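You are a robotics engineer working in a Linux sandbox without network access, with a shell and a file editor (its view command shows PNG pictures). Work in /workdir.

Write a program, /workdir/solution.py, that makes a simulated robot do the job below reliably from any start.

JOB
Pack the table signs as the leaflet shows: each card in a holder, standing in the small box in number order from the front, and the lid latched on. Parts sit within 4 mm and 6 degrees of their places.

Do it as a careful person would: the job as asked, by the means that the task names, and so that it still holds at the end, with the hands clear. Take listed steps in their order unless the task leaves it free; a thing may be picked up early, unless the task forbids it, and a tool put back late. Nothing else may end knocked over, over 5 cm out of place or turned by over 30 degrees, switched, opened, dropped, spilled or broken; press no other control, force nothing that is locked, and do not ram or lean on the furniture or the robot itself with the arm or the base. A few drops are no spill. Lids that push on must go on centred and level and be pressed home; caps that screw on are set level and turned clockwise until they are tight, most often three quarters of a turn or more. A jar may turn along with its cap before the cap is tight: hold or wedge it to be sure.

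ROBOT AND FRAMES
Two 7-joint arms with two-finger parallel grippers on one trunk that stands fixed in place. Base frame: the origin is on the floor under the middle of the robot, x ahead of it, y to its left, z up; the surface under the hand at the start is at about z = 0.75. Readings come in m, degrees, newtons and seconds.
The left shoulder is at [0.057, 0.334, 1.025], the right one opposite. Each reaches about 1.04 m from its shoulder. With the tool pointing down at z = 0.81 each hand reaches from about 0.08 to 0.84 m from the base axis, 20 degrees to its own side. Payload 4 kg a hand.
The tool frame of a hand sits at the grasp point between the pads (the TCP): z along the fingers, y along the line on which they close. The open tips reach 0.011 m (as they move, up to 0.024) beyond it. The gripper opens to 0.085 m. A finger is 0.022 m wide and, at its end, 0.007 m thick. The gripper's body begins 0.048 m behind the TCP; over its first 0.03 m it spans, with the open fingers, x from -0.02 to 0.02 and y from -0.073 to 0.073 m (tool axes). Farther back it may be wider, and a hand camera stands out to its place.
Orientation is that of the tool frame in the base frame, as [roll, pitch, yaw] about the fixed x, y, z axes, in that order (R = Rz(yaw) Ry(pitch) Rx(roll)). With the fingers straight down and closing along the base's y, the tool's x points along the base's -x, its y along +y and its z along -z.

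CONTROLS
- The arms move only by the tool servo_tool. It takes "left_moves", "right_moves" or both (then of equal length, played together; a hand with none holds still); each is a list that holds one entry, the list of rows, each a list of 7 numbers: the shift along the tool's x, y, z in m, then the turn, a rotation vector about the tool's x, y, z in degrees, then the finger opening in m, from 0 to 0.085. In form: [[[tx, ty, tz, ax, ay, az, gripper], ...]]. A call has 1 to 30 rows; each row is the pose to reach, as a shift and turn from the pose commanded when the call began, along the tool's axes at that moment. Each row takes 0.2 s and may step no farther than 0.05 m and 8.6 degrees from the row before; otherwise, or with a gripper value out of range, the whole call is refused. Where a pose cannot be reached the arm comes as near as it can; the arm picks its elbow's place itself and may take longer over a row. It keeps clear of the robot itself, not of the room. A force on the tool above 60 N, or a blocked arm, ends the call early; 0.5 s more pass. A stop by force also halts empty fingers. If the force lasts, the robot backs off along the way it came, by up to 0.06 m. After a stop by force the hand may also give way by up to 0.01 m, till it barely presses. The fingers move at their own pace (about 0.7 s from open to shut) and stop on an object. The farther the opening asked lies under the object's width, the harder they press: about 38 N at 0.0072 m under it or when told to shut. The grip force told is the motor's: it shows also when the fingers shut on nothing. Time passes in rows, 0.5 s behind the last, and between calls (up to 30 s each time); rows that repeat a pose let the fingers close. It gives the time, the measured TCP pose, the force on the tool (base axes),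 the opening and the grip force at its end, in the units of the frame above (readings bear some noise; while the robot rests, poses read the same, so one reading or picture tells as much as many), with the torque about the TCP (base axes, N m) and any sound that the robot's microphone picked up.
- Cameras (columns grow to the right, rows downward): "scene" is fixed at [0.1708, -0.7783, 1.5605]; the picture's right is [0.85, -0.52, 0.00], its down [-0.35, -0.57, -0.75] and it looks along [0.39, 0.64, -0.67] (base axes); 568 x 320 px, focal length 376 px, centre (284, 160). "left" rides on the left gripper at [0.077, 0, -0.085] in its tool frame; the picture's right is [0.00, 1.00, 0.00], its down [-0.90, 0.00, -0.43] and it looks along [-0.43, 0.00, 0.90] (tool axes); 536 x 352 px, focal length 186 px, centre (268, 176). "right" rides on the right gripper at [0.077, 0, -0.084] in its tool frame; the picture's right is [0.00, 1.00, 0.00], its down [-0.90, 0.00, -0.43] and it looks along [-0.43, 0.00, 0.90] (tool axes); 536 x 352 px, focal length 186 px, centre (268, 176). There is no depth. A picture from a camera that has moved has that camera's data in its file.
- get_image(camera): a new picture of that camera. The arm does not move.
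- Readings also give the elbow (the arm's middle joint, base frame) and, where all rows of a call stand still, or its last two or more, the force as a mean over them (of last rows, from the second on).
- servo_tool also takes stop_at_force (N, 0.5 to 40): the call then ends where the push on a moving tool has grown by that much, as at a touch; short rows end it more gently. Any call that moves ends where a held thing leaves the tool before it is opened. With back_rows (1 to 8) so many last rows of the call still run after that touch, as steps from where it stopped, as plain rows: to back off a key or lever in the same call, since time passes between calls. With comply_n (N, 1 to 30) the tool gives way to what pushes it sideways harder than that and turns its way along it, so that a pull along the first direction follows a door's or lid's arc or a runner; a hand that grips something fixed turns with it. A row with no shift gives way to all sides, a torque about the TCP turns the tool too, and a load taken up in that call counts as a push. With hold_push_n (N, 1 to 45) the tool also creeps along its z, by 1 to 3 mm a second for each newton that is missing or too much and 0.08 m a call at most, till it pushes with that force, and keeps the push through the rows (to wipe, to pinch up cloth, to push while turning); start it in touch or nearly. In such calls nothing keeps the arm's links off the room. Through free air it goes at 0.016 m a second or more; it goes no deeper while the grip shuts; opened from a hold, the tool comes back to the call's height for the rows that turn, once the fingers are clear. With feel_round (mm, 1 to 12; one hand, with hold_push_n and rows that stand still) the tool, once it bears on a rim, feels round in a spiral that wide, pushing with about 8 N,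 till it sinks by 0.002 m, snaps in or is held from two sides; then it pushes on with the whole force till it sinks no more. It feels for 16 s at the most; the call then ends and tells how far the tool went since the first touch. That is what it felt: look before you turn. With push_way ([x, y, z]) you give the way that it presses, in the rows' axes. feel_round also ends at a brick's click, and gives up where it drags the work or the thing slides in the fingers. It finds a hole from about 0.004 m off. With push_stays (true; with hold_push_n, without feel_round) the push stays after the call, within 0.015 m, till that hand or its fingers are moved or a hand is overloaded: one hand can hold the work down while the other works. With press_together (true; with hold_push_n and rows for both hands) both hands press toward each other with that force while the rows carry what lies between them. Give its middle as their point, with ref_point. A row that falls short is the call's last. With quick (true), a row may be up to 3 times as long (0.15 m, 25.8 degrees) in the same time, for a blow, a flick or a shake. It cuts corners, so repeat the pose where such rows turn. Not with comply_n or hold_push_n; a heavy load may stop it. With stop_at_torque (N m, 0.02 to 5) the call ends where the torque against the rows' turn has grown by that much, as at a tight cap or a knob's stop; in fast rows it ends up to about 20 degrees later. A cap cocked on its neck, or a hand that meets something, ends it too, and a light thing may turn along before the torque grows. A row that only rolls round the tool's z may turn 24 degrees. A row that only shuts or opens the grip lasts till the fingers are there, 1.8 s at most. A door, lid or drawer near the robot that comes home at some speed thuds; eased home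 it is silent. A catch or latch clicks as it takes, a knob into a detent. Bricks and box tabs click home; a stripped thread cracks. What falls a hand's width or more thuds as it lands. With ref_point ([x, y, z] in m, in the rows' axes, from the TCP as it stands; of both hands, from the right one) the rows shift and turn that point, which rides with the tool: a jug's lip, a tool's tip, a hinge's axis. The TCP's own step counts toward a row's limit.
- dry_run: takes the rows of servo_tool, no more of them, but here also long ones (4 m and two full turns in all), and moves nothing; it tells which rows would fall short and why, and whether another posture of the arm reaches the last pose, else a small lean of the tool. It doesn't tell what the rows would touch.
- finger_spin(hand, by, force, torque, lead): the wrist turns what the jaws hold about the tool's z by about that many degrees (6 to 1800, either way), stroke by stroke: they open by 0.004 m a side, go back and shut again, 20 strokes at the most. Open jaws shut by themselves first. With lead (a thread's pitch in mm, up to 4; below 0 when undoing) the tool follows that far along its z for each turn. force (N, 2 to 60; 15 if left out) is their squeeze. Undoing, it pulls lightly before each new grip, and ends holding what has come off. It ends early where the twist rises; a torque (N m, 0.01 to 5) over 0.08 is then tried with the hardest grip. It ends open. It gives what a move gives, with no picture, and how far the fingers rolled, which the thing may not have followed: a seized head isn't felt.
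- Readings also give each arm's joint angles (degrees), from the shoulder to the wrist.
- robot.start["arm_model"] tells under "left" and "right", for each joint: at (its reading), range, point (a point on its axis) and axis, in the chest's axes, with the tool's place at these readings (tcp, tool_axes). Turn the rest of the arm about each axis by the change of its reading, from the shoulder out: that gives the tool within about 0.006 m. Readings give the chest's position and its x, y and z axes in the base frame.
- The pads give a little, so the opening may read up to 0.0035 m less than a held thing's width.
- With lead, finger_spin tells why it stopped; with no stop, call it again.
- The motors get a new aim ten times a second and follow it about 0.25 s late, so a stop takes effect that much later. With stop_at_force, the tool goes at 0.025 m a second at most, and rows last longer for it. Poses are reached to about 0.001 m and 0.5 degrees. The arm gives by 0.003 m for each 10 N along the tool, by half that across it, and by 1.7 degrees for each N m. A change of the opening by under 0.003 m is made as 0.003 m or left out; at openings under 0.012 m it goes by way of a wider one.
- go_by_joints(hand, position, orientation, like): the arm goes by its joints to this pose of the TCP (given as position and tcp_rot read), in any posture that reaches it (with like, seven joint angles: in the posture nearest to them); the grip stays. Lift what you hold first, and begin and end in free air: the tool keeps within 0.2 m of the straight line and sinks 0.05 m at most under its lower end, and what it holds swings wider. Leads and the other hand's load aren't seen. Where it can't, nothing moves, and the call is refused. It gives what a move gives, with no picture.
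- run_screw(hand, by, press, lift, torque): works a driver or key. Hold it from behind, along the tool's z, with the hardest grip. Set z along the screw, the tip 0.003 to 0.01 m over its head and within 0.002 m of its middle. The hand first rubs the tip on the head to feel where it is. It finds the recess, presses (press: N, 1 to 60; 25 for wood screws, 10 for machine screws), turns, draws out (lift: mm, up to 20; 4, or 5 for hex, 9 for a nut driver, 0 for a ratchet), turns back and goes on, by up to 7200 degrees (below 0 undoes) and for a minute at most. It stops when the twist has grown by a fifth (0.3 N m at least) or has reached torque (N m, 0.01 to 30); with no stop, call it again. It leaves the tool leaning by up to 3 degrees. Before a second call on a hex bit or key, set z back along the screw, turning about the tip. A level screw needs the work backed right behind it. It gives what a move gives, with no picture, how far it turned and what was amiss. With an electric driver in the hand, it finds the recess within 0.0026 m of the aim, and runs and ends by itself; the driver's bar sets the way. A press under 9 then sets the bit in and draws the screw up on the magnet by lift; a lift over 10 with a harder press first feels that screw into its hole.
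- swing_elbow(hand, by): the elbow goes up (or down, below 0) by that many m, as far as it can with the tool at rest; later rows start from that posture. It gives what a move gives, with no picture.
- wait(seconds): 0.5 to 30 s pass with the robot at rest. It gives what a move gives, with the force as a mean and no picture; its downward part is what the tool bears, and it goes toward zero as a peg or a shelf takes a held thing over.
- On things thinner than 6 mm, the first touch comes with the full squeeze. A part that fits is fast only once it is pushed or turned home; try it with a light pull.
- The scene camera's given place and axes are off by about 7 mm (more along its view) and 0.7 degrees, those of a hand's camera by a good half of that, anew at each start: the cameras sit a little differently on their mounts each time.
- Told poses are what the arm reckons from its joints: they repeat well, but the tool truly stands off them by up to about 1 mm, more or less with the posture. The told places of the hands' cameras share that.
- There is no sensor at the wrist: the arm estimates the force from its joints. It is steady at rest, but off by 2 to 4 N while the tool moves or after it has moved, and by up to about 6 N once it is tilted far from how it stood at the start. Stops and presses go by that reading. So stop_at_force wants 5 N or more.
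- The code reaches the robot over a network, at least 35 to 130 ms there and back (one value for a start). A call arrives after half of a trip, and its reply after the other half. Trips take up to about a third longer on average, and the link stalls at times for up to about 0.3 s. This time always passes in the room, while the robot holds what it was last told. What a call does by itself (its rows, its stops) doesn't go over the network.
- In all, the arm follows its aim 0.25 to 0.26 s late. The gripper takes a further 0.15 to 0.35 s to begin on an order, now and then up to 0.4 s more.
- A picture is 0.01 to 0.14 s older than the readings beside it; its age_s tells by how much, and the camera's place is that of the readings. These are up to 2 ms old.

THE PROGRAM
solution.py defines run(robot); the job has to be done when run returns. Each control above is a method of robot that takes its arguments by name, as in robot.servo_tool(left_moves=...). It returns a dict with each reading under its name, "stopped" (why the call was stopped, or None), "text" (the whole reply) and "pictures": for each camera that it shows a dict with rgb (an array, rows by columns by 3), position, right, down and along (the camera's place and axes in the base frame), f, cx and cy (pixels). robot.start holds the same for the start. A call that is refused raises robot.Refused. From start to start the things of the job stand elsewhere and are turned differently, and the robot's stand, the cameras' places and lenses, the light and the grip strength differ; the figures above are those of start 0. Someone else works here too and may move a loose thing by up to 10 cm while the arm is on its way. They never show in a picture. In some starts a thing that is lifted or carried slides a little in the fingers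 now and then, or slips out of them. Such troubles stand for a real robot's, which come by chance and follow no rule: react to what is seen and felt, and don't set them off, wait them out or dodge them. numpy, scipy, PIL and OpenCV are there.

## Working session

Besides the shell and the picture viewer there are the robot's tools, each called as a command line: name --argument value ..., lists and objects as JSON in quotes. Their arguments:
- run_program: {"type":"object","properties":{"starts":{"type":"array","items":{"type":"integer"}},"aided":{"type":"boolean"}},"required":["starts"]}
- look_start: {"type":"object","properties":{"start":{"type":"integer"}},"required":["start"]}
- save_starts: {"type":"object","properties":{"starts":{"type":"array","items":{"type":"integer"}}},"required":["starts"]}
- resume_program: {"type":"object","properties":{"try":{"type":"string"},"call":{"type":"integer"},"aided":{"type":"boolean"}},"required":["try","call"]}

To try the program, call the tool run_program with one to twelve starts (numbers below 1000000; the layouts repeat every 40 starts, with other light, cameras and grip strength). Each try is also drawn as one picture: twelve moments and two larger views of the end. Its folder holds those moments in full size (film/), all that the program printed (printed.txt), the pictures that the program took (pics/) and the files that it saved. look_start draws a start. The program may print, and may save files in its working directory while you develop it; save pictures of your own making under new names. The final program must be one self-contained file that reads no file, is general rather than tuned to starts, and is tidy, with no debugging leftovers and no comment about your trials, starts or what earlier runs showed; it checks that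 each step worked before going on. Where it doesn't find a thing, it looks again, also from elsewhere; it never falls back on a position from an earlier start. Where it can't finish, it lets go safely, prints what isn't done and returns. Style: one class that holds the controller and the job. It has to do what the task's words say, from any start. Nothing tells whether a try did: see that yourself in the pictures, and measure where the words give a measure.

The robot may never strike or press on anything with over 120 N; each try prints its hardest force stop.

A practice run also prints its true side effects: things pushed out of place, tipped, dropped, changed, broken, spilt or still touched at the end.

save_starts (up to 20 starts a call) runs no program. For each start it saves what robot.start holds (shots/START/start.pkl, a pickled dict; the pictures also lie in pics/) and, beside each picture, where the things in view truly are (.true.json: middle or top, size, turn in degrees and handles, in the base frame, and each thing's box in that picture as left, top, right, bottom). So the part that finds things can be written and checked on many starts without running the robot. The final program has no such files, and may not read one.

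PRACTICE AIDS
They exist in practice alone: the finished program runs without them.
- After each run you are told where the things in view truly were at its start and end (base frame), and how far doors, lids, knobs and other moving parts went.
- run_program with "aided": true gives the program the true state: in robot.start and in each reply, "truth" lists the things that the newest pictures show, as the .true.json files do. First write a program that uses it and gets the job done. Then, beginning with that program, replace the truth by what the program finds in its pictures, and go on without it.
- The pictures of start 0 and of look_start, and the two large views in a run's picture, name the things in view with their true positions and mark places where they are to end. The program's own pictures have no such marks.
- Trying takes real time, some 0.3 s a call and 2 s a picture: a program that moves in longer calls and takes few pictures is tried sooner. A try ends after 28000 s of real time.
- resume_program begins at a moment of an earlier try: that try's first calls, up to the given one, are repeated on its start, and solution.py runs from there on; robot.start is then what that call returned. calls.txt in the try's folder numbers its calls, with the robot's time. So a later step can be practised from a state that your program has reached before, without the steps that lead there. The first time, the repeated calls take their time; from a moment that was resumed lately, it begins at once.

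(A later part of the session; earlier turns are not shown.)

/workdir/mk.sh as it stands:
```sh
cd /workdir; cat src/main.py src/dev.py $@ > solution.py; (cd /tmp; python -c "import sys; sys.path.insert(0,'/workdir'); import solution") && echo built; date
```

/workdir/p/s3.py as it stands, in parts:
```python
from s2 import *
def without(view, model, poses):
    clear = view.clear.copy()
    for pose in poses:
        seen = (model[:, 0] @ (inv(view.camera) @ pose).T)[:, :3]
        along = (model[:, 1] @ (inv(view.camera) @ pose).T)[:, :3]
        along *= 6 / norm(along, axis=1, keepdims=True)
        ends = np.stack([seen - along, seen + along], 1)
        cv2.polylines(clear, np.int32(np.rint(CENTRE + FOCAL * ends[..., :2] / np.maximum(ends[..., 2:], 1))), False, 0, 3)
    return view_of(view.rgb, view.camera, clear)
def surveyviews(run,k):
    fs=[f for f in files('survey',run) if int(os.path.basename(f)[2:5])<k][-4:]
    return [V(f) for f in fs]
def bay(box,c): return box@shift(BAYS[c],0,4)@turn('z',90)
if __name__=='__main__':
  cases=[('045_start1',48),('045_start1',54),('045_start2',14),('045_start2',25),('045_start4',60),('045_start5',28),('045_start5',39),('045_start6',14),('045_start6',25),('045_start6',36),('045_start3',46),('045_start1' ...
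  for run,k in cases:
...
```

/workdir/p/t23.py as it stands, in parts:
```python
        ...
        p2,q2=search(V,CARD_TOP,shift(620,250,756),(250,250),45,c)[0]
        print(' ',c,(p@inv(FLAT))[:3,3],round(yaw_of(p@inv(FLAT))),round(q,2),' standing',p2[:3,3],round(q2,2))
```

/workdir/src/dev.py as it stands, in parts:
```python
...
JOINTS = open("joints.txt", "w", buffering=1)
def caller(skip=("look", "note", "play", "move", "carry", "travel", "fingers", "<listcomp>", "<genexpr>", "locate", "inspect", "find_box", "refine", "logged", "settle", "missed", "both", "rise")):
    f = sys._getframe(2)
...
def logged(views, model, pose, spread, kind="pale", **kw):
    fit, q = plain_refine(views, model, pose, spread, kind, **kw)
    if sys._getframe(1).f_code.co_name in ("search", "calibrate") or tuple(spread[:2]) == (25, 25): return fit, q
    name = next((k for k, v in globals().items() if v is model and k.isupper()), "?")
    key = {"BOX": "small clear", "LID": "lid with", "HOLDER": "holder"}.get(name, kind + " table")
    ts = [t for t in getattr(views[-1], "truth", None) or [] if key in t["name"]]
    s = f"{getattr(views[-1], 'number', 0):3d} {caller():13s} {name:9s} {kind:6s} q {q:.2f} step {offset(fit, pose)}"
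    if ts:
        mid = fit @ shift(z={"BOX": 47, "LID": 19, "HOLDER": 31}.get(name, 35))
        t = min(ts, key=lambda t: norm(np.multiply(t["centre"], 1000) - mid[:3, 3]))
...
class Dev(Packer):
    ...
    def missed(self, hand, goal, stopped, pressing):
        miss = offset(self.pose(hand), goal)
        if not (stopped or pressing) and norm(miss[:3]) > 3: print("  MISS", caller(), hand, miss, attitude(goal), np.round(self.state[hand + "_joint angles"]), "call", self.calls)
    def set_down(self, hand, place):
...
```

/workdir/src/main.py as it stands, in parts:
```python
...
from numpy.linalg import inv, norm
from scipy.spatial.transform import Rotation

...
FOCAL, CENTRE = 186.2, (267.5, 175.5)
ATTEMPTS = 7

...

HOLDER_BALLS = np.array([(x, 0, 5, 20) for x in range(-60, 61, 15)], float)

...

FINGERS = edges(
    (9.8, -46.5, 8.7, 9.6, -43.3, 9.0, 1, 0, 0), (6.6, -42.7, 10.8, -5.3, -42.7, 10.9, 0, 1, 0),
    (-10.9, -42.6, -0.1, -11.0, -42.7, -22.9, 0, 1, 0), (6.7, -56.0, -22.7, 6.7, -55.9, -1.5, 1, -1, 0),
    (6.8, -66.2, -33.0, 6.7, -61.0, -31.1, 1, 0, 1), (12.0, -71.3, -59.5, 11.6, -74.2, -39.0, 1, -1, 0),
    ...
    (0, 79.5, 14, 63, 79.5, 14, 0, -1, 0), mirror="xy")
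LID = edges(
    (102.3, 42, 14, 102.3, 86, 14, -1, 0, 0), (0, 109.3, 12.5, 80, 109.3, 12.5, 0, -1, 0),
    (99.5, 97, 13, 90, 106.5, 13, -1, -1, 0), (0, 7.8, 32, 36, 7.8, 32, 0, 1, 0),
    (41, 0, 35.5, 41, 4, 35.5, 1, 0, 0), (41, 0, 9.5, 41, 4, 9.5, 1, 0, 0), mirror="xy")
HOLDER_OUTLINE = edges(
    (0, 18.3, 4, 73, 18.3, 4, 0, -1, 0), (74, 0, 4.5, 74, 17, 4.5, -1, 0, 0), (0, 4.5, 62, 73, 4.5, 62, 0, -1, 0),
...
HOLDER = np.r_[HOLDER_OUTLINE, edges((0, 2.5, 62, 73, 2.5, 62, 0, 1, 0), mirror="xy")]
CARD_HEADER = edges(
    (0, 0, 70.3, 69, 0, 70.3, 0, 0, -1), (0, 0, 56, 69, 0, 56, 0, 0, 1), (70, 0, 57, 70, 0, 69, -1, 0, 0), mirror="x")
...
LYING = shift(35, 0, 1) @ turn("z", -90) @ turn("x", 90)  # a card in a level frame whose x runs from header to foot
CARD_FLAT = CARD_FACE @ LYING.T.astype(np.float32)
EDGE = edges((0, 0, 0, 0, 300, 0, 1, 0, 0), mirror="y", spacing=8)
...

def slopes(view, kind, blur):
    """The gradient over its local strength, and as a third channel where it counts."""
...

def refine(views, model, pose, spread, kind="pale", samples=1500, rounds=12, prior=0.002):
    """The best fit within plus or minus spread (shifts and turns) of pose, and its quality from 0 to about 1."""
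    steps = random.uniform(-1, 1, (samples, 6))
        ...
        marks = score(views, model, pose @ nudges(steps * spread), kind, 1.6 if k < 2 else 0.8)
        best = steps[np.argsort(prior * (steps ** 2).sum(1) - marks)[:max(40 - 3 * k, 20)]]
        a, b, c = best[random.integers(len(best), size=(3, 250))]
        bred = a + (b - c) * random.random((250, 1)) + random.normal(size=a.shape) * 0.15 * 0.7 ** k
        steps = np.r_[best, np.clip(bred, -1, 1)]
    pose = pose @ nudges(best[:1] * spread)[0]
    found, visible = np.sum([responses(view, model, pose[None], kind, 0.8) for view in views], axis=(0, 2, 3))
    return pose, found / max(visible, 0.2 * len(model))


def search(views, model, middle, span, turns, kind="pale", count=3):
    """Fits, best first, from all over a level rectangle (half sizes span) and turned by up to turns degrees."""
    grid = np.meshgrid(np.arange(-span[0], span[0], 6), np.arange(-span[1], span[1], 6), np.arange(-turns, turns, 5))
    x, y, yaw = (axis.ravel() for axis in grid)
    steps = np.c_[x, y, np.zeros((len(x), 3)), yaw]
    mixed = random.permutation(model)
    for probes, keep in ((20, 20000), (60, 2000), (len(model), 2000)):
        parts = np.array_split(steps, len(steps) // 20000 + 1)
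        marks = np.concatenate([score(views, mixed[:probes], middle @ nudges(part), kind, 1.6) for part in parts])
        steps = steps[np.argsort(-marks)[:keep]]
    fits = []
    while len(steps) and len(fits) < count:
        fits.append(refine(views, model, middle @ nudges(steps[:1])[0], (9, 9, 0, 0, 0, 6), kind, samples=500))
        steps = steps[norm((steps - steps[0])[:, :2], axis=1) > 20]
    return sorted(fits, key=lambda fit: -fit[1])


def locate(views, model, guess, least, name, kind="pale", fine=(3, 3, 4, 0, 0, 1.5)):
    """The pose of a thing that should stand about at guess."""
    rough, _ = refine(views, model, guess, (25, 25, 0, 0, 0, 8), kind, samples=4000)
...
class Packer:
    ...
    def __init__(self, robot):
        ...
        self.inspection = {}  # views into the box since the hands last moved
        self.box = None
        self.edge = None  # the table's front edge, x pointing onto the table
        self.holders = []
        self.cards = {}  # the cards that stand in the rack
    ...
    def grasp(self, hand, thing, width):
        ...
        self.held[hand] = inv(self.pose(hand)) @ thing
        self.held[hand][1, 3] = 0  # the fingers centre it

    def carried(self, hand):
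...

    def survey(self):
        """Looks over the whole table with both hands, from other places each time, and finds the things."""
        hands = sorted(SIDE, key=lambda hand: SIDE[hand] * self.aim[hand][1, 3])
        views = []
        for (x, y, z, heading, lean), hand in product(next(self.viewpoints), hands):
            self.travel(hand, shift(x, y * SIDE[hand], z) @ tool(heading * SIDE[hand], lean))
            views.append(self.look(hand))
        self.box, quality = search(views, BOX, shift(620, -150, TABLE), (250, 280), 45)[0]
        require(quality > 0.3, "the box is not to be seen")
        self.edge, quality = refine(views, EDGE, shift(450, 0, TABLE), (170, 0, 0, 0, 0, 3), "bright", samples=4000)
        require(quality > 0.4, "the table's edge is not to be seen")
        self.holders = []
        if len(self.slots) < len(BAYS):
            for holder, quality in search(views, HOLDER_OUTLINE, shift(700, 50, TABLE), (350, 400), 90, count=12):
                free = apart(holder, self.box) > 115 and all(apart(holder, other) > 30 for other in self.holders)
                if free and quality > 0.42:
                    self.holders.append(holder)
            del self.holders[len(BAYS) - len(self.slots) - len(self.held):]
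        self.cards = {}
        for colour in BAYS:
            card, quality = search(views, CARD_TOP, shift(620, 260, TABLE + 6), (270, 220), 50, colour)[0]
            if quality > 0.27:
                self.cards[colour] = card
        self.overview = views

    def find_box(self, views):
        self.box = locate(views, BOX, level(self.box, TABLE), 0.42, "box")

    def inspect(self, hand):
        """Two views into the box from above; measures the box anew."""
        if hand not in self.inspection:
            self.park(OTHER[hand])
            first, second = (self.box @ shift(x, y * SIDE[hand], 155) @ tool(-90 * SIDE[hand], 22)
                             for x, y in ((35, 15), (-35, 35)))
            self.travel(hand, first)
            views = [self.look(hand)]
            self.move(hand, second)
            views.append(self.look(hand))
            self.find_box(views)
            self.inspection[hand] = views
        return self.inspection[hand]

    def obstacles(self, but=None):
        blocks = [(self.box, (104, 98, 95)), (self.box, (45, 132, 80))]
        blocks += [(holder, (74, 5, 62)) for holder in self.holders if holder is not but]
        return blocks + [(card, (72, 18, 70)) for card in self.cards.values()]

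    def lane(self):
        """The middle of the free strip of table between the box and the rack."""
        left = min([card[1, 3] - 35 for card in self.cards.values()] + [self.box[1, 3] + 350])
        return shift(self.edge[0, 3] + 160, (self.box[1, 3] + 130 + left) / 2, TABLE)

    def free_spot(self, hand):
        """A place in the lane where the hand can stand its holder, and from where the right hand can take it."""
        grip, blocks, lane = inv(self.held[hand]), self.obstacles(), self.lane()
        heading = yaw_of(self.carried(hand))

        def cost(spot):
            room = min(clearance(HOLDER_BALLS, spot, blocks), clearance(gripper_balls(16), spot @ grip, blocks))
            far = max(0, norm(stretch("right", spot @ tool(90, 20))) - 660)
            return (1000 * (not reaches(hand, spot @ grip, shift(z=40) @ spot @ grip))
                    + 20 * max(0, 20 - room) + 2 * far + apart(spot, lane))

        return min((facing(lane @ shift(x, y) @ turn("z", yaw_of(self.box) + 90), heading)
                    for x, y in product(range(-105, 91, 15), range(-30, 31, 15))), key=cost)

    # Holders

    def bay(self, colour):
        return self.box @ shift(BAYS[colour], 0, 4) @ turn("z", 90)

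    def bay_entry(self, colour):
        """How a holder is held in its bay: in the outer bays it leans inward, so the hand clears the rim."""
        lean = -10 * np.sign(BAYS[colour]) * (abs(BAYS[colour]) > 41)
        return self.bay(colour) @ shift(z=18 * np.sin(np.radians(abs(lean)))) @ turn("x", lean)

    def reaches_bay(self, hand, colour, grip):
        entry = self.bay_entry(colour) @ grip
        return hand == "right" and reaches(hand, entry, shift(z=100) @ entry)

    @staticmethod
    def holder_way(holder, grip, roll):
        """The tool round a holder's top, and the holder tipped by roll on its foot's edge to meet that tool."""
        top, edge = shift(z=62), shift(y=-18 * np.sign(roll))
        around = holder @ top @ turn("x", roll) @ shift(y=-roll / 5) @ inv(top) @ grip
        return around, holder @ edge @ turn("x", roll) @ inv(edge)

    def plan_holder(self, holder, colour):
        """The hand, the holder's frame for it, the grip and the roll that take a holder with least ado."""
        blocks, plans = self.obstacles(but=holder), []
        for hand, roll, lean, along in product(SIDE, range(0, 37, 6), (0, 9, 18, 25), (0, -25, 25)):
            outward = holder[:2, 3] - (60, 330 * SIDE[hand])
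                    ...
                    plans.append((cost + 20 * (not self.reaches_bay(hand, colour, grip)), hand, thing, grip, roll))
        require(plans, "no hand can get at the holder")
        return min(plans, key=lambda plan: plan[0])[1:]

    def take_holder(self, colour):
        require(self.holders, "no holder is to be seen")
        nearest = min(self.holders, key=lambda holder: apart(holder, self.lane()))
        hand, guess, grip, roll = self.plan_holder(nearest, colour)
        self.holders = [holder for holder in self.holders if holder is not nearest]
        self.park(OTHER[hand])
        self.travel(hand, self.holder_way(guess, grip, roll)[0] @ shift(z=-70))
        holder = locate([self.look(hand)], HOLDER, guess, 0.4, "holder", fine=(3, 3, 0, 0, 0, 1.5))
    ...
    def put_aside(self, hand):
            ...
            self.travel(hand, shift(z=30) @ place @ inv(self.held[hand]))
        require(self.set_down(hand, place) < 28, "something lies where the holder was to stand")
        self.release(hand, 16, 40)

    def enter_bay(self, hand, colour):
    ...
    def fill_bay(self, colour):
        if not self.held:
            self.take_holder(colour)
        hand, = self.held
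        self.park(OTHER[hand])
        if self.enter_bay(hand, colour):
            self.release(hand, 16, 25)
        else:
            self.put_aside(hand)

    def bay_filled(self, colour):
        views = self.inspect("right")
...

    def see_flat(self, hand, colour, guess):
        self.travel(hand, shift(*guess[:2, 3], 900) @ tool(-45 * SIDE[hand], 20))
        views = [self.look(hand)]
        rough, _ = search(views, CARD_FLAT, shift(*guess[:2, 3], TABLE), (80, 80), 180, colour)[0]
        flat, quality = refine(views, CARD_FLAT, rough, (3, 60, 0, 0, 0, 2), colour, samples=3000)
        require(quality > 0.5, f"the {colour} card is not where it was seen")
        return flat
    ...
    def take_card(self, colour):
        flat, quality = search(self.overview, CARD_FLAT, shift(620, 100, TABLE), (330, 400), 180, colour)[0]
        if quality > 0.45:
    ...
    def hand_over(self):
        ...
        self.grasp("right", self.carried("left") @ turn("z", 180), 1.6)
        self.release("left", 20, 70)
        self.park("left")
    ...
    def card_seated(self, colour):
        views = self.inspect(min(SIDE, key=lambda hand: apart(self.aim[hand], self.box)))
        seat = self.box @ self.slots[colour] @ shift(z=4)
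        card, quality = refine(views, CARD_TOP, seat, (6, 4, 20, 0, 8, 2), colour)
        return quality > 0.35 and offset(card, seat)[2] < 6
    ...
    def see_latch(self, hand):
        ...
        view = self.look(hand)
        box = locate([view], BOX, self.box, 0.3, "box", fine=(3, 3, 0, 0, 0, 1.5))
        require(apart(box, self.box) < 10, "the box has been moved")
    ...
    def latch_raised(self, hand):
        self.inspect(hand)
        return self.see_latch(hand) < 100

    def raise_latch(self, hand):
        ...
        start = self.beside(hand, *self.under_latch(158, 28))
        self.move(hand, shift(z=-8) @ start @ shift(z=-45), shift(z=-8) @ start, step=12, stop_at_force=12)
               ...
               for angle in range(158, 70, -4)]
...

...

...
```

View /workdir/v/a.png

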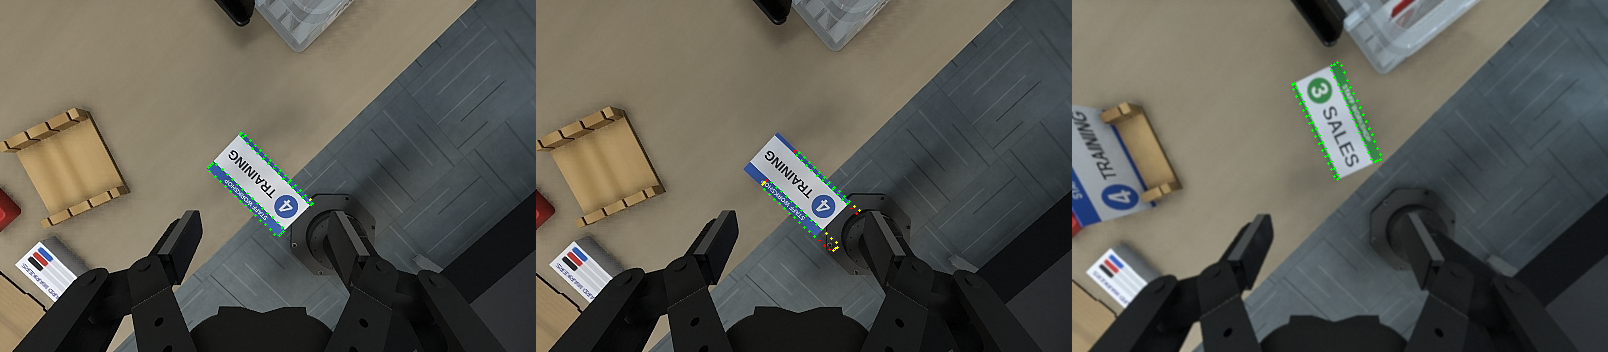

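```bash
cd /workdir; cat > p/s6.py <<'E'
from s3 import *
HANDLE=edges((0, 7.8, 32, 36, 7.8, 32, 0, 1, 0),(41, 0, 35.5, 41, 4, 35.5, 1, 0, 0), (41, 0, 9.5, 41, 4, 9.5, 1, 0, 0), mirror="xy")
def dark(view,lid):
    m=outline(inv(lid)@view.camera,[(36,5,35),(36,-5,35)],view.rgb.shape[:2])>0
    b=view.rgb.max(2)
    return np.median(b[m])/np.percentile(b,75)
out={0:[],1:[]}
for a,b in pairs('lid_seated','046')+pairs('latches_shut','046')[:6]+pairs('lid_seated','035')+pairs('lid_seated','039'):
    vs=[V(a),V(b)]; d=vs[0].d
    t=truths(vs,'lid with'); on=int(bool(t) and t[0]['centre'][2]>.82)
    seat=level(d['box'],TABLE)@shift(z=81)@turn('z',90)
    rough,_=refine(vs,LID,seat,(25,25,0,0,0,8),samples=4000)
    lid,q=refine(vs,LID,rough,(6,6,14,6,6,2),samples=5000)
    qh=refine(vs,HANDLE,lid,(1,1,1,0,0,0),samples=100,rounds=3)[1]
    o=offset(lid,seat)
    tz=t[0]['centre'][2] if on else 0
    out[on].append((q,qh,max(dark(v,lid) for v in vs),o[2],np.hypot(o[3],o[4]),tz*1000-850))
    if on and (abs(o[2])>3 or np.hypot(o[3],o[4])>1.5): print(d['name'],o,t[0]['centre'],t[0]['tilt'])
np.set_printoptions(precision=2)
for k in out: a=np.array(out[k]); print(k,len(a),'min',a.min(0),'max',a.max(0))
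HOLDER_SIDE = edges(
    (0, 0, 62.3, 73, 0, 62.3, 0, 0, -1), (74.3, 3, 8, 74.3, 3, 60, -1, 0, 0), (71.5, 3, 10, 71.5, 3, 58, 1, 0, 0),
    (0, 18, -0.2, 73, 18, -0.2, 0, 0, 1), (0, 18, 5.2, 73, 18, 5.2, 0, 0, -1), (74.3, 4, 2.5, 74.3, 17, 2.5, -1, 0, 0), mirror="x")
TOPPLED=shift(0,30,18.6)@turn('x',104)
np.set_printoptions(precision=0)
for run,k in (('045_start3',14),('045_start3',46),('045_start4',20),('045_start4',34),('045_start4',45),('045_start4',60),('046_start100',6),('046_start105',6)):
    sv=surveyviews(run,k); t0=time.time()
    print(run,k,[(np.multiply(t['centre'][:2],1000).round().tolist(),t['tilt']) for t in truths(sv,'holder') if t['centre'][2]>.7])
    print('  lying',[(round(q,2),p[:2,3].round().tolist()) for p,q in search(sv,HOLDER_SIDE@TOPPLED.T.astype(np.float32),shift(640,40,TABLE),(280,220),180,count=4)],round(time.time()-t0,1))
    print('  standing',[(round(q,2),p[:2,3].round().tolist()) for p,q in search(sv,HOLDER_OUTLINE,shift(700,50,TABLE),(350,400),90,count=12) if q>0.33])
E
cd p; python s6.py
```

```text
035_start81/v_077_lid_seated [ 2.6 -2.6 14.  -1.6  3.1  0.3] [0.678, -0.167, 0.861] 2
035_start81/v_084_lid_seated [ 3.5 -3.1 12.2 -0.2  2.4  1.3] [0.678, -0.167, 0.861] 2
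035_start81/v_094_lid_seated [ 2.7 -2.7 11.6 -0.4  2.4  1.7] [0.678, -0.167, 0.861] 2
035_start81/v_100_lid_seated [ 3.5 -2.5 11.5 -0.2  2.3  1.4] [0.678, -0.167, 0.861] 2
035_start81/v_106_lid_seated [ 1.8 -2.  11.9 -0.5  2.5  1.5] [0.678, -0.167, 0.861] 2
035_start81/v_112_lid_seated [ 3.3 -3.3 12.6 -0.3  2.5  1.9] [0.678, -0.167, 0.861] 2
035_start85/v_074_lid_seated [2.4 0.6 3.6 2.1 0.1 0.1] [0.56, -0.037, 0.85] 0
035_start85/v_078_lid_seated [ 1.5  1.3  3.6  2.  -0.3 -0.6] [0.56, -0.038, 0.85] 0
0 27 min [   0.3     0.14    0.73  -13.88    1.2  -850.  ] max [   0.51    0.34    1.34   -5.92    6.16 -850.  ]
1 50 min [0.49 0.56 0.18 0.16 0.07 0.  ] max [ 0.85  0.77  0.47 14.    3.48 11.  ]
045_start3 14 [([512.0, 160.0], 0), ([559.0, 70.0], 100), ([665.0, 96.0], 0), ([812.0, 62.0], 0)]
  lying [(np.float32(0.42), [481.0, 133.0]), (np.float32(0.41), [481.0, 108.0]), (np.float32(0.38), [481.0, 153.0]), (np.float32(0.31), [665.0, -135.0])] 1.7
  standing [(np.float32(0.87), [812.0, 62.0]), (np.float32(0.7), [664.0, 95.0]), (np.float32(0.66), [512.0, 159.0]), (np.float32(0.49), [512.0, 175.0]), (np.float32(0.46), [512.0, 143.0]), (np.float32(0.46), [816.0, 49.0]), (np.float32(0.45), [663.0, 109.0]), (np.float32(0.41), [666.0, 79.0]), (np.float32(0.41), [804.0, 86.0]), (np.float32(0.39), [512.0, 105.0]), (np.float32(0.34), [668.0, 50.0])]
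045_start3 46 [([542.0, 28.0], 104), ([668.0, -137.0], 0), ([546.0, -131.0], 0)]
  lying [(np.float32(0.5), [541.0, 29.0]), (np.float32(0.39), [539.0, 45.0]), (np.float32(0.37), [542.0, 13.0]), (np.float32(0.36), [581.0, -129.0])] 1.6
  standing [(np.float32(0.4), [669.0, -140.0]), (np.float32(0.33), [542.0, -133.0])]
045_start4 20 [([424.0, 63.0], 0), ([491.0, 57.0], 0), ([615.0, -40.0], 104), ([683.0, 20.0], 0)]
  lying [(np.float32(0.47), [612.0, -38.0]), (np.float32(0.41), [611.0, -51.0]), (np.float32(0.41), [613.0, -21.0]), (np.float32(0.35), [609.0, -81.0])] 1.7
  standing [(np.float32(0.66), [682.0, 22.0]), (np.float32(0.54), [490.0, 58.0]), (np.float32(0.5), [423.0, 64.0]), (np.float32(0.34), [489.0, 85.0])]
045_start4 34 [([499.0, -47.0], 23), ([524.0, -252.0], 0), ([615.0, -40.0], 104), ([683.0, 20.0], 0)]
  lying [(np.float32(0.44), [612.0, -39.0]), (np.float32(0.37), [613.0, -21.0]), (np.float32(0.37), [611.0, -52.0]), (np.float32(0.29), [608.0, -83.0])] 1.6
  standing [(np.float32(0.54), [681.0, 21.0]), (np.float32(0.38), [441.0, -94.0]), (np.float32(0.34), [530.0, -261.0]), (np.float32(0.34), [441.0, -72.0])]
045_start4 45 [([458.0, -26.0], 0), ([524.0, -252.0], 0), ([509.0, -56.0], 104), ([402.0, -246.0], 0)]
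  lying [(np.float32(0.48), [509.0, -55.0]), (np.float32(0.36), [508.0, -69.0]), (np.float32(0.36), [510.0, -39.0]), (np.float32(0.28), [565.0, -54.0])] 1.6
  standing [(np.float32(0.49), [524.0, -256.0]), (np.float32(0.45), [398.0, -281.0]), (np.float32(0.45), [399.0, -245.0])]
045_start4 60 [([460.0, -215.0], 46), ([524.0, -252.0], 0), ([557.0, -46.0], 104), ([402.0, -246.0], 0)]
  lying [(np.float32(0.43), [556.0, -45.0]), (np.float32(0.27), [557.0, -27.0]), (np.float32(0.27), [557.0, -63.0]), (np.float32(0.2), [559.0, -1.0])] 1.5
  standing [(np.float32(0.34), [530.0, -260.0])]
046_start100 6 [([551.0, 102.0], 0), ([646.0, 52.0], 0), ([721.0, 33.0], 0), ([916.0, -62.0], 0)]
  lying [(np.float32(0.31), [598.0, -181.0]), (np.float32(0.26), [684.0, -180.0]), (np.float32(0.26), [637.0, -180.0]), (np.float32(0.21), [556.0, 123.0])] 1.5
  standing [(np.float32(0.67), [918.0, -62.0]), (np.float32(0.49), [723.0, 34.0]), (np.float32(0.49), [551.0, 104.0]), (np.float32(0.48), [648.0, 51.0]), (np.float32(0.4), [536.0, 135.0])]
046_start105 6 [([516.0, 44.0], 0), ([596.0, 48.0], 0), ([676.0, 59.0], 0), ([791.0, -20.0], 0)]
  lying [(np.float32(0.35), [656.0, -171.0]), (np.float32(0.33), [582.0, 56.0]), (np.float32(0.25), [779.0, -4.0]), (np.float32(0.23), [618.0, -181.0])] 1.5
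  standing [(np.float32(0.73), [792.0, -19.0]), (np.float32(0.64), [596.0, 50.0]), (np.float32(0.57), [675.0, 60.0]), (np.float32(0.56), [517.0, 46.0]), (np.float32(0.49), [598.0, 68.0]), (np.float32(0.43), [596.0, 37.0]), (np.float32(0.4), [790.0, -5.0]), (np.float32(0.39), [794.0, -35.0])]
```

```bash
cd /workdir; cat > p/s7.py <<'E'
from s3 import *
TOPPLED=shift(0,30,18.6)@turn('x',104)
def lines(p): return [(0, 0, p[0], 73, 0, p[0], 0, 0, -1), (p[1], 3, 8, p[1], 3, 60, -1, 0, 0), (p[2], 3, 10, p[2], 3, 58, 1, 0, 0),
    (0, 18, p[3], 73, 18, p[3], 0, 0, 1), (0, 18, p[4], 73, 18, p[4], 0, 0, -1), (p[5], 4, 2.5, p[5], 17, 2.5, -1, 0, 0),
    (0,-18,p[6],73,-18,p[6],0,0,1),(0,3.6,p[7],70,3.6,p[7],0,0,-1),(0,0,p[8],70,0,p[8],0,0,1)]
p=np.array([62.3,74.3,71.5,-.2,5.2,74.3,0,6,59.])
sets=[]
for run,k in (('045_start3',46),('045_start4',20),('045_start4',34),('045_start4',45),('045_start4',60),('045_start3',58),('045_start4',25)):
    sv=surveyviews(run,k)
    m=edges(*lines(p)[:6],mirror='x')@TOPPLED.T.astype(np.float32)
    g=search(sv,m,shift(640,40,TABLE),(280,220),180,count=4)[0][0]
    for v in sv: sets.append((v,refine([v],m,g,(3,3,0,0,0,1.5))[0]@TOPPLED))
np.set_printoptions(precision=2)
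for i in range(len(p)):
    row=[]
    for d in np.arange(-3,3.1,1):
        pp=p.copy(); pp[i]+=d; m=edges(lines(pp)[i],mirror='x')
        r=np.sum([responses(v,m,g[None],'pale',0.8) for v,g in sets],axis=(0,2,3)); row.append(r[0]/r[1])
    print(i,p[i],np.array(row))
E
cd p; python s7.py
```

```text
0 62.3 [0.02 0.23 0.52 0.79 0.94 0.94 0.81]
1 74.3 [0.04 0.34 0.61 0.77 0.76 0.63 0.45]
2 71.5 [ 0.33  0.31  0.17 -0.09 -0.4  -0.65 -0.78]
3 -0.2 [ 0.42  0.62  0.75  0.71  0.48  0.12 -0.23]
4 5.2 [0.03 0.34 0.5  0.52 0.41 0.25 0.12]
5 74.3 [0.25 0.27 0.3  0.34 0.35 0.34 0.32]
6 0.0 [ 0.54  0.62  0.62  0.52  0.35  0.16 -0.02]
7 6.0 [-0.09  0.07  0.2   0.3   0.34  0.34  0.29]
8 59.0 [ 0.09  0.13  0.13  0.03 -0.15 -0.42 -0.72]
```

```bash
cd /workdir; cp src/main.py src/main_v2.py; python - <<'E'
from ed import Ed
e=Ed('src/main.py')
e.r("ATTEMPTS = 7","ATTEMPTS = 8")
e.r('''HOLDER_BALLS = np''','''def clear_way(hand, blocks, opening, *poses):
    """The least room that the hand has at these poses; very little if it can't take them up."""
    if not reaches(hand, *poses) or not -150 < SIDE[hand] * attitude(poses[0])[5] < 110:
        return -np.inf
    return min(clearance(gripper_balls(opening), pose, blocks) for pose in poses)


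HOLDER_BALLS = np''')
e.r('''LID = edges(
    (102.3, 42, 14, 102.3, 86, 14, -1, 0, 0), (0, 109.3, 12.5, 80, 109.3, 12.5, 0, -1, 0),
    (99.5, 97, 13, 90, 106.5, 13, -1, -1, 0), (0, 7.8, 32, 36, 7.8, 32, 0, 1, 0),
    (41, 0, 35.5, 41, 4, 35.5, 1, 0, 0), (41, 0, 9.5, 41, 4, 9.5, 1, 0, 0), mirror="xy")
''','''HANDLE = edges(
    (0, 7.8, 32, 36, 7.8, 32, 0, 1, 0), (41, 0, 35.5, 41, 4, 35.5, 1, 0, 0), (41, 0, 9.5, 41, 4, 9.5, 1, 0, 0),
    mirror="xy")
LID = np.r_[HANDLE, edges(
    (102.3, 42, 14, 102.3, 86, 14, -1, 0, 0), (0, 109.3, 12.5, 80, 109.3, 12.5, 0, -1, 0),
    (99.5, 97, 13, 90, 106.5, 13, -1, -1, 0), mirror="xy")]
SEAT = shift(z=81) @ turn("z", 90)  # the lid in the box's frame
SHUT_BOX = placed(LID, SEAT)
''')
e.r('''

FINGERS = edges(''','''

def placed(model, pose):
    return model @ pose.T.astype(np.float32)


FINGERS = edges(''')
e.r('''CARD_HEADER = edges(''','''HOLDER_SIDE = edges(
    (0, 0, 63.5, 73, 0, 63.5, 0, 0, -1), (74.8, 3, 8, 74.8, 3, 60, -1, 0, 0), (0, 18, -0.8, 73, 18, -0.8, 0, 0, 1),
    (0, 18, 5.2, 73, 18, 5.2, 0, 0, -1), (74.5, 4, 2.5, 74.5, 17, 2.5, -1, 0, 0), mirror="x")
TOPPLED = shift(0, 30, 18.6) @ turn("x", 104)  # a holder on its side, in a level frame
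CARD_HEADER = edges(''')
e.r("CARD_FLAT = CARD_FACE @ LYING.T.astype(np.float32)","CARD_FLAT = placed(CARD_FACE, LYING)")
e.r('''def slopes(view''','''def without(view, model, poses):
    """The view with the edges of things that are known already masked out."""
    clear = view.clear.copy()
    for pose in poses:
        point, along, _ = placed(model, inv(view.camera) @ pose)[..., :3].transpose(1, 0, 2)
        ends = point[:, None] + (along / norm(along, axis=1, keepdims=True))[:, None] * ((-6,), (6,))
        pixels = CENTRE + FOCAL * ends[..., :2] / np.maximum(ends[..., 2:], 1)
        cv2.polylines(clear, np.rint(pixels).astype(np.int32), False, 0, 3)
    return view_of(view.rgb, view.camera, clear)


def slopes(view''')
e.r('''def refine(views''','''def match(views, model, pose, kind="pale"):
    """The quality of a fit, from 0 to about 1."""
    found, visible = np.sum([responses(view, model, pose[None], kind, 0.8) for view in views], axis=(0, 2, 3))
    return found / max(visible, 0.2 * len(model))


def best(fits):
    return max(fits, key=lambda fit: fit[1])


def refine(views''')
e.r('''of pose, and its quality from 0 to about 1."""''','''of pose, and its quality."""''')
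e.r('''        best = steps[np.argsort(prior * (steps ** 2).sum(1) - marks)[:max(40 - 3 * k, 20)]]
        a, b, c = best[random.integers(len(best), size=(3, 250))]''','''        kept = steps[np.argsort(prior * (steps ** 2).sum(1) - marks)[:max(40 - 3 * k, 20)]]
        a, b, c = kept[random.integers(len(kept), size=(3, 250))]''')
e.r('''        steps = np.r_[best, np.clip(bred, -1, 1)]
    pose = pose @ nudges(best[:1] * spread)[0]
    found, visible = np.sum([responses(view, model, pose[None], kind, 0.8) for view in views], axis=(0, 2, 3))
    return pose, found / max(visible, 0.2 * len(model))
''','''        steps = np.r_[kept, np.clip(bred, -1, 1)]
    pose = pose @ nudges(steps[:1] * spread)[0]
    return pose, match(views, model, pose, kind)


def sift(views, model, middle, steps, kind, count):
    """Of very many steps from middle, the few distinct poses that fit best."""
    mixed = random.permutation(model)
    for probes, keep in ((20, 25000), (60, 3000), (len(model), 3000)):
        parts = np.array_split(steps, len(steps) // 20000 + 1)
        marks = np.concatenate([score(views, mixed[:probes], middle @ nudges(part), kind, 1.6) for part in parts])
        steps = steps[np.argsort(-marks)[:keep]]
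    poses = []
    while len(steps) and len(poses) < count:
        poses.append(middle @ nudges(steps[:1])[0])
        steps = steps[norm((steps - steps[0])[:, :3], axis=1) > 20]
    return poses
''')
e.fn('search','''def search(views, model, middle, span, turns, kind="pale", count=3):
    """Fits from all over a level rectangle (half sizes span), turned by up to turns degrees."""
    grid = np.meshgrid(np.arange(-span[0], span[0], 6), np.arange(-span[1], span[1], 6), np.arange(-turns, turns, 5))
    x, y, yaw = (axis.ravel() for axis in grid)
    poses = sift(views, model, middle, np.c_[x, y, np.zeros((len(x), 3)), yaw], kind, count)
    return [refine(views, model, pose, (9, 9, 0, 0, 0, 6), kind, samples=500) for pose in poses]


def search_askew(views, model, middle, span, turns, kind="pale"):
    """Fits of a thing that is turned about all three axes, with its middle and lowest point within span."""
    points = model[:, 0, :3]
    corners = points[ConvexHull(points, qhull_options="QJ").vertices]
    rotation = Rotation.from_euler("xyz", random.uniform(-1, 1, (1000000, 3)) * turns, degrees=True)
    place = random.uniform(-1, 1, (len(rotation), 3)) * span - rotation.apply(corners.mean(0)) * (1, 1, 0)
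    place[:, 2] -= (rotation.as_matrix()[:, 2].astype(np.float32) @ corners.T).min(1)
    poses = sift(views, model, middle, np.c_[place, rotation.as_rotvec(degrees=True)], kind, 6)
    poses = [refine(views, model, pose, (25, 7, 7, 12, 6, 6), kind)[0] for pose in poses]
    return [refine(views, model, pose, (8, 4, 8, 6, 5, 3), kind, rounds=20) for pose in poses]
''')
e.r("from scipy.spatial.transform","from scipy.spatial import ConvexHull\nfrom scipy.spatial.transform")
e.r('''        self.box = None
''','''        self.box = None
        self.covered = False  # the lid is known to sit on the box
''')
e.fn('survey','''    def survey(self):
        """Looks over the whole table with both hands, from other places each time, and finds the things."""
        hands = sorted(SIDE, key=lambda hand: SIDE[hand] * self.aim[hand][1, 3])
        views = []
        for (x, y, z, heading, lean), hand in product(next(self.viewpoints), hands):
            self.travel(hand, shift(x, y * SIDE[hand], z) @ tool(heading * SIDE[hand], lean))
            views.append(self.look(hand))
        box, quality = best(search(views, BOX, shift(620, -150, TABLE), (250, 280), 45))
        if quality < 0.35:
            box, quality = best(search(views, SHUT_BOX, shift(620, -150, TABLE), (250, 280), 45) + [(box, quality)])
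        if quality > 0.3:
            self.box = box
        require(self.box is not None, "the box is not to be seen")
        self.edge, quality = refine(views, EDGE, shift(450, 0, TABLE), (170, 0, 0, 0, 0, 3), "bright", samples=4000)
        require(quality > 0.4, "the table's edge is not to be seen")
        self.cards = {}
        for colour in BAYS:
            card, quality = best(search(views, CARD_TOP, shift(620, 260, TABLE + 6), (270, 220), 50, colour))
            if quality > 0.27:
                self.cards[colour] = card
        self.overview = views
        self.holders = []
        if self.missing():
            self.find_holders()

    def missing(self):
        """How many holders are not accounted for."""
        return max(0, len(BAYS) - len(self.slots) - len(self.held) - len(self.holders))

    def find_holders(self):
        """Finds the holders that stand on the table, then those in the bays, and last any that have fallen."""
        def add(fits, least):
            for holder, quality in sorted(fits, key=lambda fit: -fit[1]):
                known = [other @ shift(z=31) for other in self.holders + self.seated()]
                if self.missing() and quality > least and all(apart(holder @ shift(z=31), k) > 25 for k in known):
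                    self.holders.append(holder)

        fits = search(self.overview, HOLDER_OUTLINE, shift(700, 50, TABLE), (350, 400), 90, count=24)
        add([fit for fit in fits if apart(fit[0], self.box) > 115], 0.42)
        if not self.missing() or self.held:
            return
        self.check_bays()
        if self.missing():
            views = [without(view, HOLDER, self.holders + self.seated())
                     for view in self.overview + self.inspect("right")]
            toppled = search(views[:4], placed(HOLDER_SIDE, TOPPLED), self.lane(), (250, 250), 180)
            add([(flat @ TOPPLED, quality) for flat, quality in toppled], 0.5)
        for middle, span in ((self.box @ shift(z=9), (80, 60, 6)), (self.lane(), (110, 130, 3))):
            if self.missing():
                add(search_askew(views, HOLDER_OUTLINE, middle @ turn("z", 90), span, (40, 60, 30)), 0.37)
''')
e.fn('inspect','''    def inspect(self, hand):
        """Two views into the box from above."""
        if hand not in self.inspection:
            self.park(OTHER[hand])
            first, second = (self.box @ shift(x, y * SIDE[hand], 155) @ tool(-90 * SIDE[hand], 22)
                             for x, y in ((35, 15), (-35, 35)))
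            self.travel(hand, first)
            views = [self.look(hand)]
            self.move(hand, second)
            views.append(self.look(hand))
            self.inspection[hand] = views
        return self.inspection[hand]

    def seated(self):
        return [self.box @ slot for slot in self.slots.values()]
''')
e.fn('obstacles','''    def obstacles(self, but=None):
        blocks = [(card, (72, 18, 70)) for card in self.cards.values()]
        for side in (self.box, self.box @ turn("z", 180)):
            blocks += [(side @ shift(97, 0), (7, 98, 95)), (side @ shift(0, 91), (104, 7, 95)),
                       (side @ shift(0, 115), (45, 17, 80))]
        for holder in self.holders + self.seated():
            if holder is not but:
                blocks += [(holder @ shift(z=31), (74, 5, 31)), (holder @ shift(z=2), (74, 18, 3))]
        return blocks
''')
e.fn('free_spot','''    def free_spot(self, hand):
        """A place in the lane where the hand can stand its holder, and from where the right hand can take it."""
        grip, blocks, lane = inv(self.held[hand]), self.obstacles(), self.lane()
        heading, stance = yaw_of(self.carried(hand)), np.eye(4)
        if abs(grip[1, 2]) > 0.5:  # held by its foot, it is let go a little tipped and rights itself
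            heading, stance = 90, shift(y=-18) @ turn("x", 28) @ shift(y=18)

        def cost(spot):
            room = min(clearance(HOLDER_BALLS, spot, blocks), clearance(gripper_balls(16), spot @ grip, blocks))
            far = max(0, norm(stretch("right", level(spot, TABLE) @ tool(90, 20))) - 660)
            return (1000 * (not reaches(hand, spot @ grip, shift(z=40) @ spot @ grip))
                    + 20 * max(0, 20 - room) + 2 * far + apart(spot, lane))

        return min((facing(lane @ shift(x, y) @ turn("z", yaw_of(self.box) + 90), heading) @ stance
                    for x, y in product(range(-105, 91, 15), range(-30, 31, 15))), key=cost)

    def pick_up(self, thing, grips, width, blocks, model, kind="pale"):
        """Takes a thing that lies askew by the handiest of these grips, rolled a little where room is short."""
        plans = []
        for hand, grip, roll in product(SIDE, grips, range(-30, 31, 10)):
            around = grip @ shift(z=10) @ turn("x", roll) @ shift(z=-10)
            pose = thing @ around
            room = clear_way(hand, blocks, width + 16, pose, pose @ shift(z=-45), shift(z=70) @ pose)
            *_, sideways, forward, heading = attitude(pose)
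            strain = np.hypot(sideways, forward + 10) + 0.2 * abs(heading + 45 * SIDE[hand])
            if room > -8:
                plans.append((6 * max(0, 6 - room) + abs(roll) + 0.5 * strain + 0.1 * abs(grip[0, 3]), hand, around, grip))
        require(plans, "no hand can get at what has fallen")
        _, hand, around, grip = min(plans, key=lambda plan: plan[0])
        self.park(OTHER[hand])
        self.travel(hand, thing @ around @ shift(z=-70))
        thing, quality = refine([self.look(hand)], model, thing, (4, 4, 3, 2, 2, 2), kind)
        require(quality > 0.25, "what has fallen is not where it was seen")
        self.fingers(hand, width + 16)
        self.approach(hand, thing @ around @ shift(z=-45), thing @ around)
        self.grasp(hand, thing @ around @ inv(grip), width)
        self.move(hand, shift(z=70) @ self.aim[hand], step=15)
        return hand
''')
e.r('''        self.held[hand][1, 3] = 0  # the fingers centre it
''','''        self.held[hand][1, 3] *= abs(self.held[hand][1, 1]) < 0.5  # the fingers centre an upright thing
''')
e.r('''        require(self.holders, "no holder is to be seen")
        nearest = min(self.holders, key=lambda holder: apart(holder, self.lane()))
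        hand, guess, grip, roll = self.plan_holder(nearest, colour)
        self.holders = [holder for holder in self.holders if holder is not nearest]
        self.park(OTHER[hand])
''','''        """Takes the holder that is handiest; one that has fallen comes last, or first if it is in the box."""
        def turn_of(holder):
            fallen = holder[2, 2] < 0.999
            return apart(holder, self.lane()) + fallen * (-1000 if apart(holder, self.box) < 115 else 1000)

        for holder in sorted(self.holders, key=turn_of):
            plan = holder[2, 2] < 0.999 or self.plan_holder(holder, colour)
            if plan:
                self.holders = [other for other in self.holders if other is not holder]
                return self.stand_up(holder) if plan is True else self.lift_holder(*plan)
        raise RuntimeError("no holder is to be seen that a hand can get at")

    def stand_up(self, holder):
        """Puts a fallen holder on its foot again."""
        if holder[2, 2] < 0:
            model, side = HOLDER_SIDE, shift(0, 6, 2.5) @ turn("x", -90)
            grips = [side @ turn("z", end) @ pinch(0, 0, along) for end in (0, 180) for along in range(-45, 46, 15)]
        else:
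            model = HOLDER_OUTLINE
            grips = [turn("z", end) @ pinch(height, lean, along) for end, height, lean, along
                     in product((0, 180), (43, 50), range(-30, 46, 15), range(-50, 51, 25))]
        self.put_aside(self.pick_up(holder, grips, 5 if holder[2, 2] < 0 else 7.2, self.obstacles(), model))

    def lift_holder(self, hand, guess, grip, roll):
        self.park(OTHER[hand])
''')
e.r('''        require(plans, "no hand can get at the holder")
        return min(plans, key=lambda plan: plan[0])[1:]''','''        return plans and min(plans, key=lambda plan: plan[0])[1:]''')
e.r('''        require(self.set_down(hand, place) < 28, "something lies where the holder was to stand")
        self.release(hand, 16, 40)''','''        require(self.set_down(hand, place) < 28, "something lies where the holder was to stand")
        self.move(hand, shift(z=2) @ self.aim[hand])
        self.release(hand, self.gap(hand) + 8, 40)''')
e.r('''            self.take_holder(colour)
        hand, = self.held
        self.park(OTHER[hand])
        if self.enter_bay(hand, colour):
            self.release(hand, 16, 25)
        else:
            self.put_aside(hand)
''','''            self.take_holder(colour)
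        for hand in list(self.held):
            self.park(OTHER[hand])
            if self.enter_bay(hand, colour):
                self.release(hand, 16, 25)
            else:
                self.put_aside(hand)
''')
e.r('''        return hand == "right" and reaches(hand, entry, shift(z=100) @ entry)''','''        return hand == "right" and 0 <= -grip[2, 2] - 0.9 and reaches(hand, entry, shift(z=100) @ entry)'''.replace("0 <= -grip[2, 2] - 0.9","grip[2, 2] < -0.9"))
e.fn('bay_filled','''    def check_bays(self):
        views = self.inspect("right")
        self.find_box(views)
        for colour in BAYS:
            holder, quality = refine(views, HOLDER, self.bay(colour), (4, 4, 0, 0, 0, 2.5))
            if quality > 0.27:
                along = offset(holder, self.bay(colour))[0]
                self.slots[colour] = inv(self.box) @ holder @ shift(-along if abs(along) > 2.8 else 0)

    def bay_filled(self, colour):
        self.check_bays()
        return colour in self.slots
''')
e.r('''        rough, _ = search(views, CARD_FLAT, shift(*guess[:2, 3], TABLE), (80, 80), 180, colour)[0]
        flat, quality = refine(views, CARD_FLAT, rough, (3, 60, 0, 0, 0, 2), colour, samples=3000)
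''','''        fits = search(views, CARD_FLAT, shift(*guess[:2, 3], TABLE), (110, 110), 180, colour, count=12)
        flat, quality = best(refine(views, CARD_FLAT, fit, (3, 60, 0, 0, 0, 2), colour) for fit, _ in fits)
''')
e.r("search(self.overview, CARD_FLAT, shift(620, 100, TABLE), (330, 400), 180, colour)[0]","best(search(self.overview, CARD_FLAT, shift(620, 100, TABLE), (330, 400), 180, colour))")
e.r('self.release("left", 20, 70)','self.release("left", 20, 32)')
e.r('''        if self.carry(hand, shift(z=10) @ mouth, shift(z=-35) @ mouth, step=4, stop_at_force=6):
''','''        self.carry(hand, shift(z=10) @ mouth, shift(z=-36) @ mouth, step=4, stop_at_force=6)
        if offset(self.carried(hand), mouth)[2] < -25:
''')
e.r('''        seat = self.box @ self.slots[colour] @ shift(z=4)
''','''        self.find_box(views)
        seat = self.box @ self.slots[colour] @ shift(z=4)
''')
e.r('''        box = locate([view], BOX, self.box, 0.3, "box", fine=(3, 3, 0, 0, 0, 1.5))''','''        box = locate([view], SHUT_BOX if self.covered else BOX, self.box, 0.3, "box", fine=(3, 3, 0, 0, 0, 1.5))''')
e.r('''        self.inspect(hand)
        return self.see_latch''','''        self.find_box(self.inspect(hand))
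        return self.see_latch''')
e.r('''        self.move(hand, shift(z=-8) @ start @ shift(z=-45), shift(z=-8) @ start, step=12, stop_at_force=12)''','''        self.move(hand, shift(z=-12) @ start @ shift(z=-45), shift(z=-12) @ start, step=12, stop_at_force=12)''')
e.r("self.play({hand: [shift(z=-4) @ start] + arc}","self.play({hand: [shift(z=-8) @ start, shift(z=-4) @ start] + arc}")
e.r('''        return self.box @ shift(z=81) @ turn("z", 90)''','''        return self.box @ SEAT''')
e.r("search(self.overview, LID, shift(600, -380, TABLE), (250, 300), 90)[0]","best(search(self.overview, LID, shift(600, -380, TABLE), (250, 300), 90))")
e.fn('lid_seated','''    def lid_seated(self):
        """A lid that lies level at the height of its seat is in it, and so shows where the box stands."""
        views = self.inspect("right")
        rough, _ = refine(views, LID, level(self.lid_seat(), TABLE + 83), (25, 25, 0, 0, 0, 8), samples=4000)
        lid, quality = refine(views, LID, rough, (6, 6, 16, 6, 6, 2), samples=5000)
        self.covered = (min(quality, match(views, HANDLE, lid)) > 0.44
                        and abs(lid[2, 3] - TABLE - 82) < 5 and lid[2, 2] > np.cos(np.radians(3)))
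        if self.covered:
            self.box = level(lid @ inv(SEAT), TABLE)
        return self.covered
''')
e.w()
E
cat ed.py; python - <<'E'
import re
s=open('/workdir/src/dev.py').read()
s=s.replace('''in ("search", "calibrate")''','''in ("search", "calibrate", "search_askew", "<listcomp>", "<genexpr>")''')
s=s.replace('''    ts = [t for t in getattr''','''    if name == "HOLDER" and q < 0.15: return fit, q
    ts = [t for t in getattr''')
s=s.replace('"HOLDER": "holder"}','"HOLDER": "holder", "HOLDER_SIDE": "holder", "HOLDER_OUTLINE": "holder", "SHUT_BOX": "small clear"}').replace('{"BOX": 47, "LID": 19, "HOLDER": 31}','{"BOX": 47, "SHUT_BOX": 47, "LID": 19, "HOLDER": 31, "HOLDER_SIDE": 31, "HOLDER_OUTLINE": 31}')
s=s.replace('"both", "rise")','"both", "rise", "check_bays")')
s=s.replace('''    def see_flat(''','''    def pick_up(self, thing, *a, **k):
        print("  pick_up", (inv(self.box) @ thing @ (0, 0, 31, 1))[:3], Rotation.from_matrix(thing[:3, :3]).as_euler("xyz", degrees=True), "call", self.calls, "picture", self.count)
        hand = super().pick_up(thing, *a, **k)
        print("    by", hand, attitude(self.aim[hand]), "gap", round(self.gap(hand), 1), "call", self.calls)
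        return hand
    def see_flat(''')
s=s.replace('''        if not (stopped or pressing) and norm''','''        if not (stopped or pressing) and caller() != "rub" and norm''')
open('/workdir/src/dev.py','w').write(s)
E
sed -i 's/"both", "rise", "check_bays")/"both", "rise", "check_bays", "path")/' src/dev.py; sh mk.sh; awk 'length>120{print FILENAME": "FNR}' src/main.py
```

```text
import sys
class Ed:
    def __init__(s,f): s.f=f; s.t=open(f).read()
    def r(s,a,b):
        assert s.t.count(a)==1,(s.t.count(a),a); s.t=s.t.replace(a,b)
    def fn(s,name,new):
        import re
        m=re.search(r'^( *)(@staticmethod\n *)?def '+name+r'\(',s.t,re.M); assert m,name
        ind=len(m.group(1)); lines=s.t[m.start():].split('\n'); k=2 if m.group(2) else 1
        while k<len(lines) and (not lines[k].strip() or len(lines[k])-len(lines[k].lstrip())>ind): k+=1
        while not lines[k-1].strip(): k-=1
        old='\n'.join(lines[:k]); new=new.strip('\n')
        s.t=s.t[:m.start()]+new+s.t[m.start()+len(old):] if new else s.t[:m.start()]+s.t[m.start()+len(old):].lstrip('\n')
    def w(s): open(s.f,'w').write(s.t)
built
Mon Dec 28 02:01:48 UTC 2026
src/main.py: 886Traceback (most recent call last):
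  File "<stdin>", line 305, in <module>
  File "/workdir/ed.py", line 5, in r
    assert s.t.count(a)==1,(s.t.count(a),a); s.t=s.t.replace(a,b)
           ^^^^^^^^^^^^^^^
AssertionError: (0, '        if self.carry(hand, shift(z=10) @ mouth, shift(z=-35) @ mouth, step=4, stop_at_force=6):\n')
```

```bash
cd /workdir; d=$(ls -td /tmp/bash_jobs.*/*/ | sed -n 2p); ls $d; grep -l "search_askew" /tmp/bash_jobs.*/*/* 2>/dev/null | head
```

```text
dev
ed.py
lay.py
lay2.py
mk.sh
mont.py
p
pics
rot.py
rs.py
runs
shots
sn.py
solution.py
src
start0
up.py
v
```

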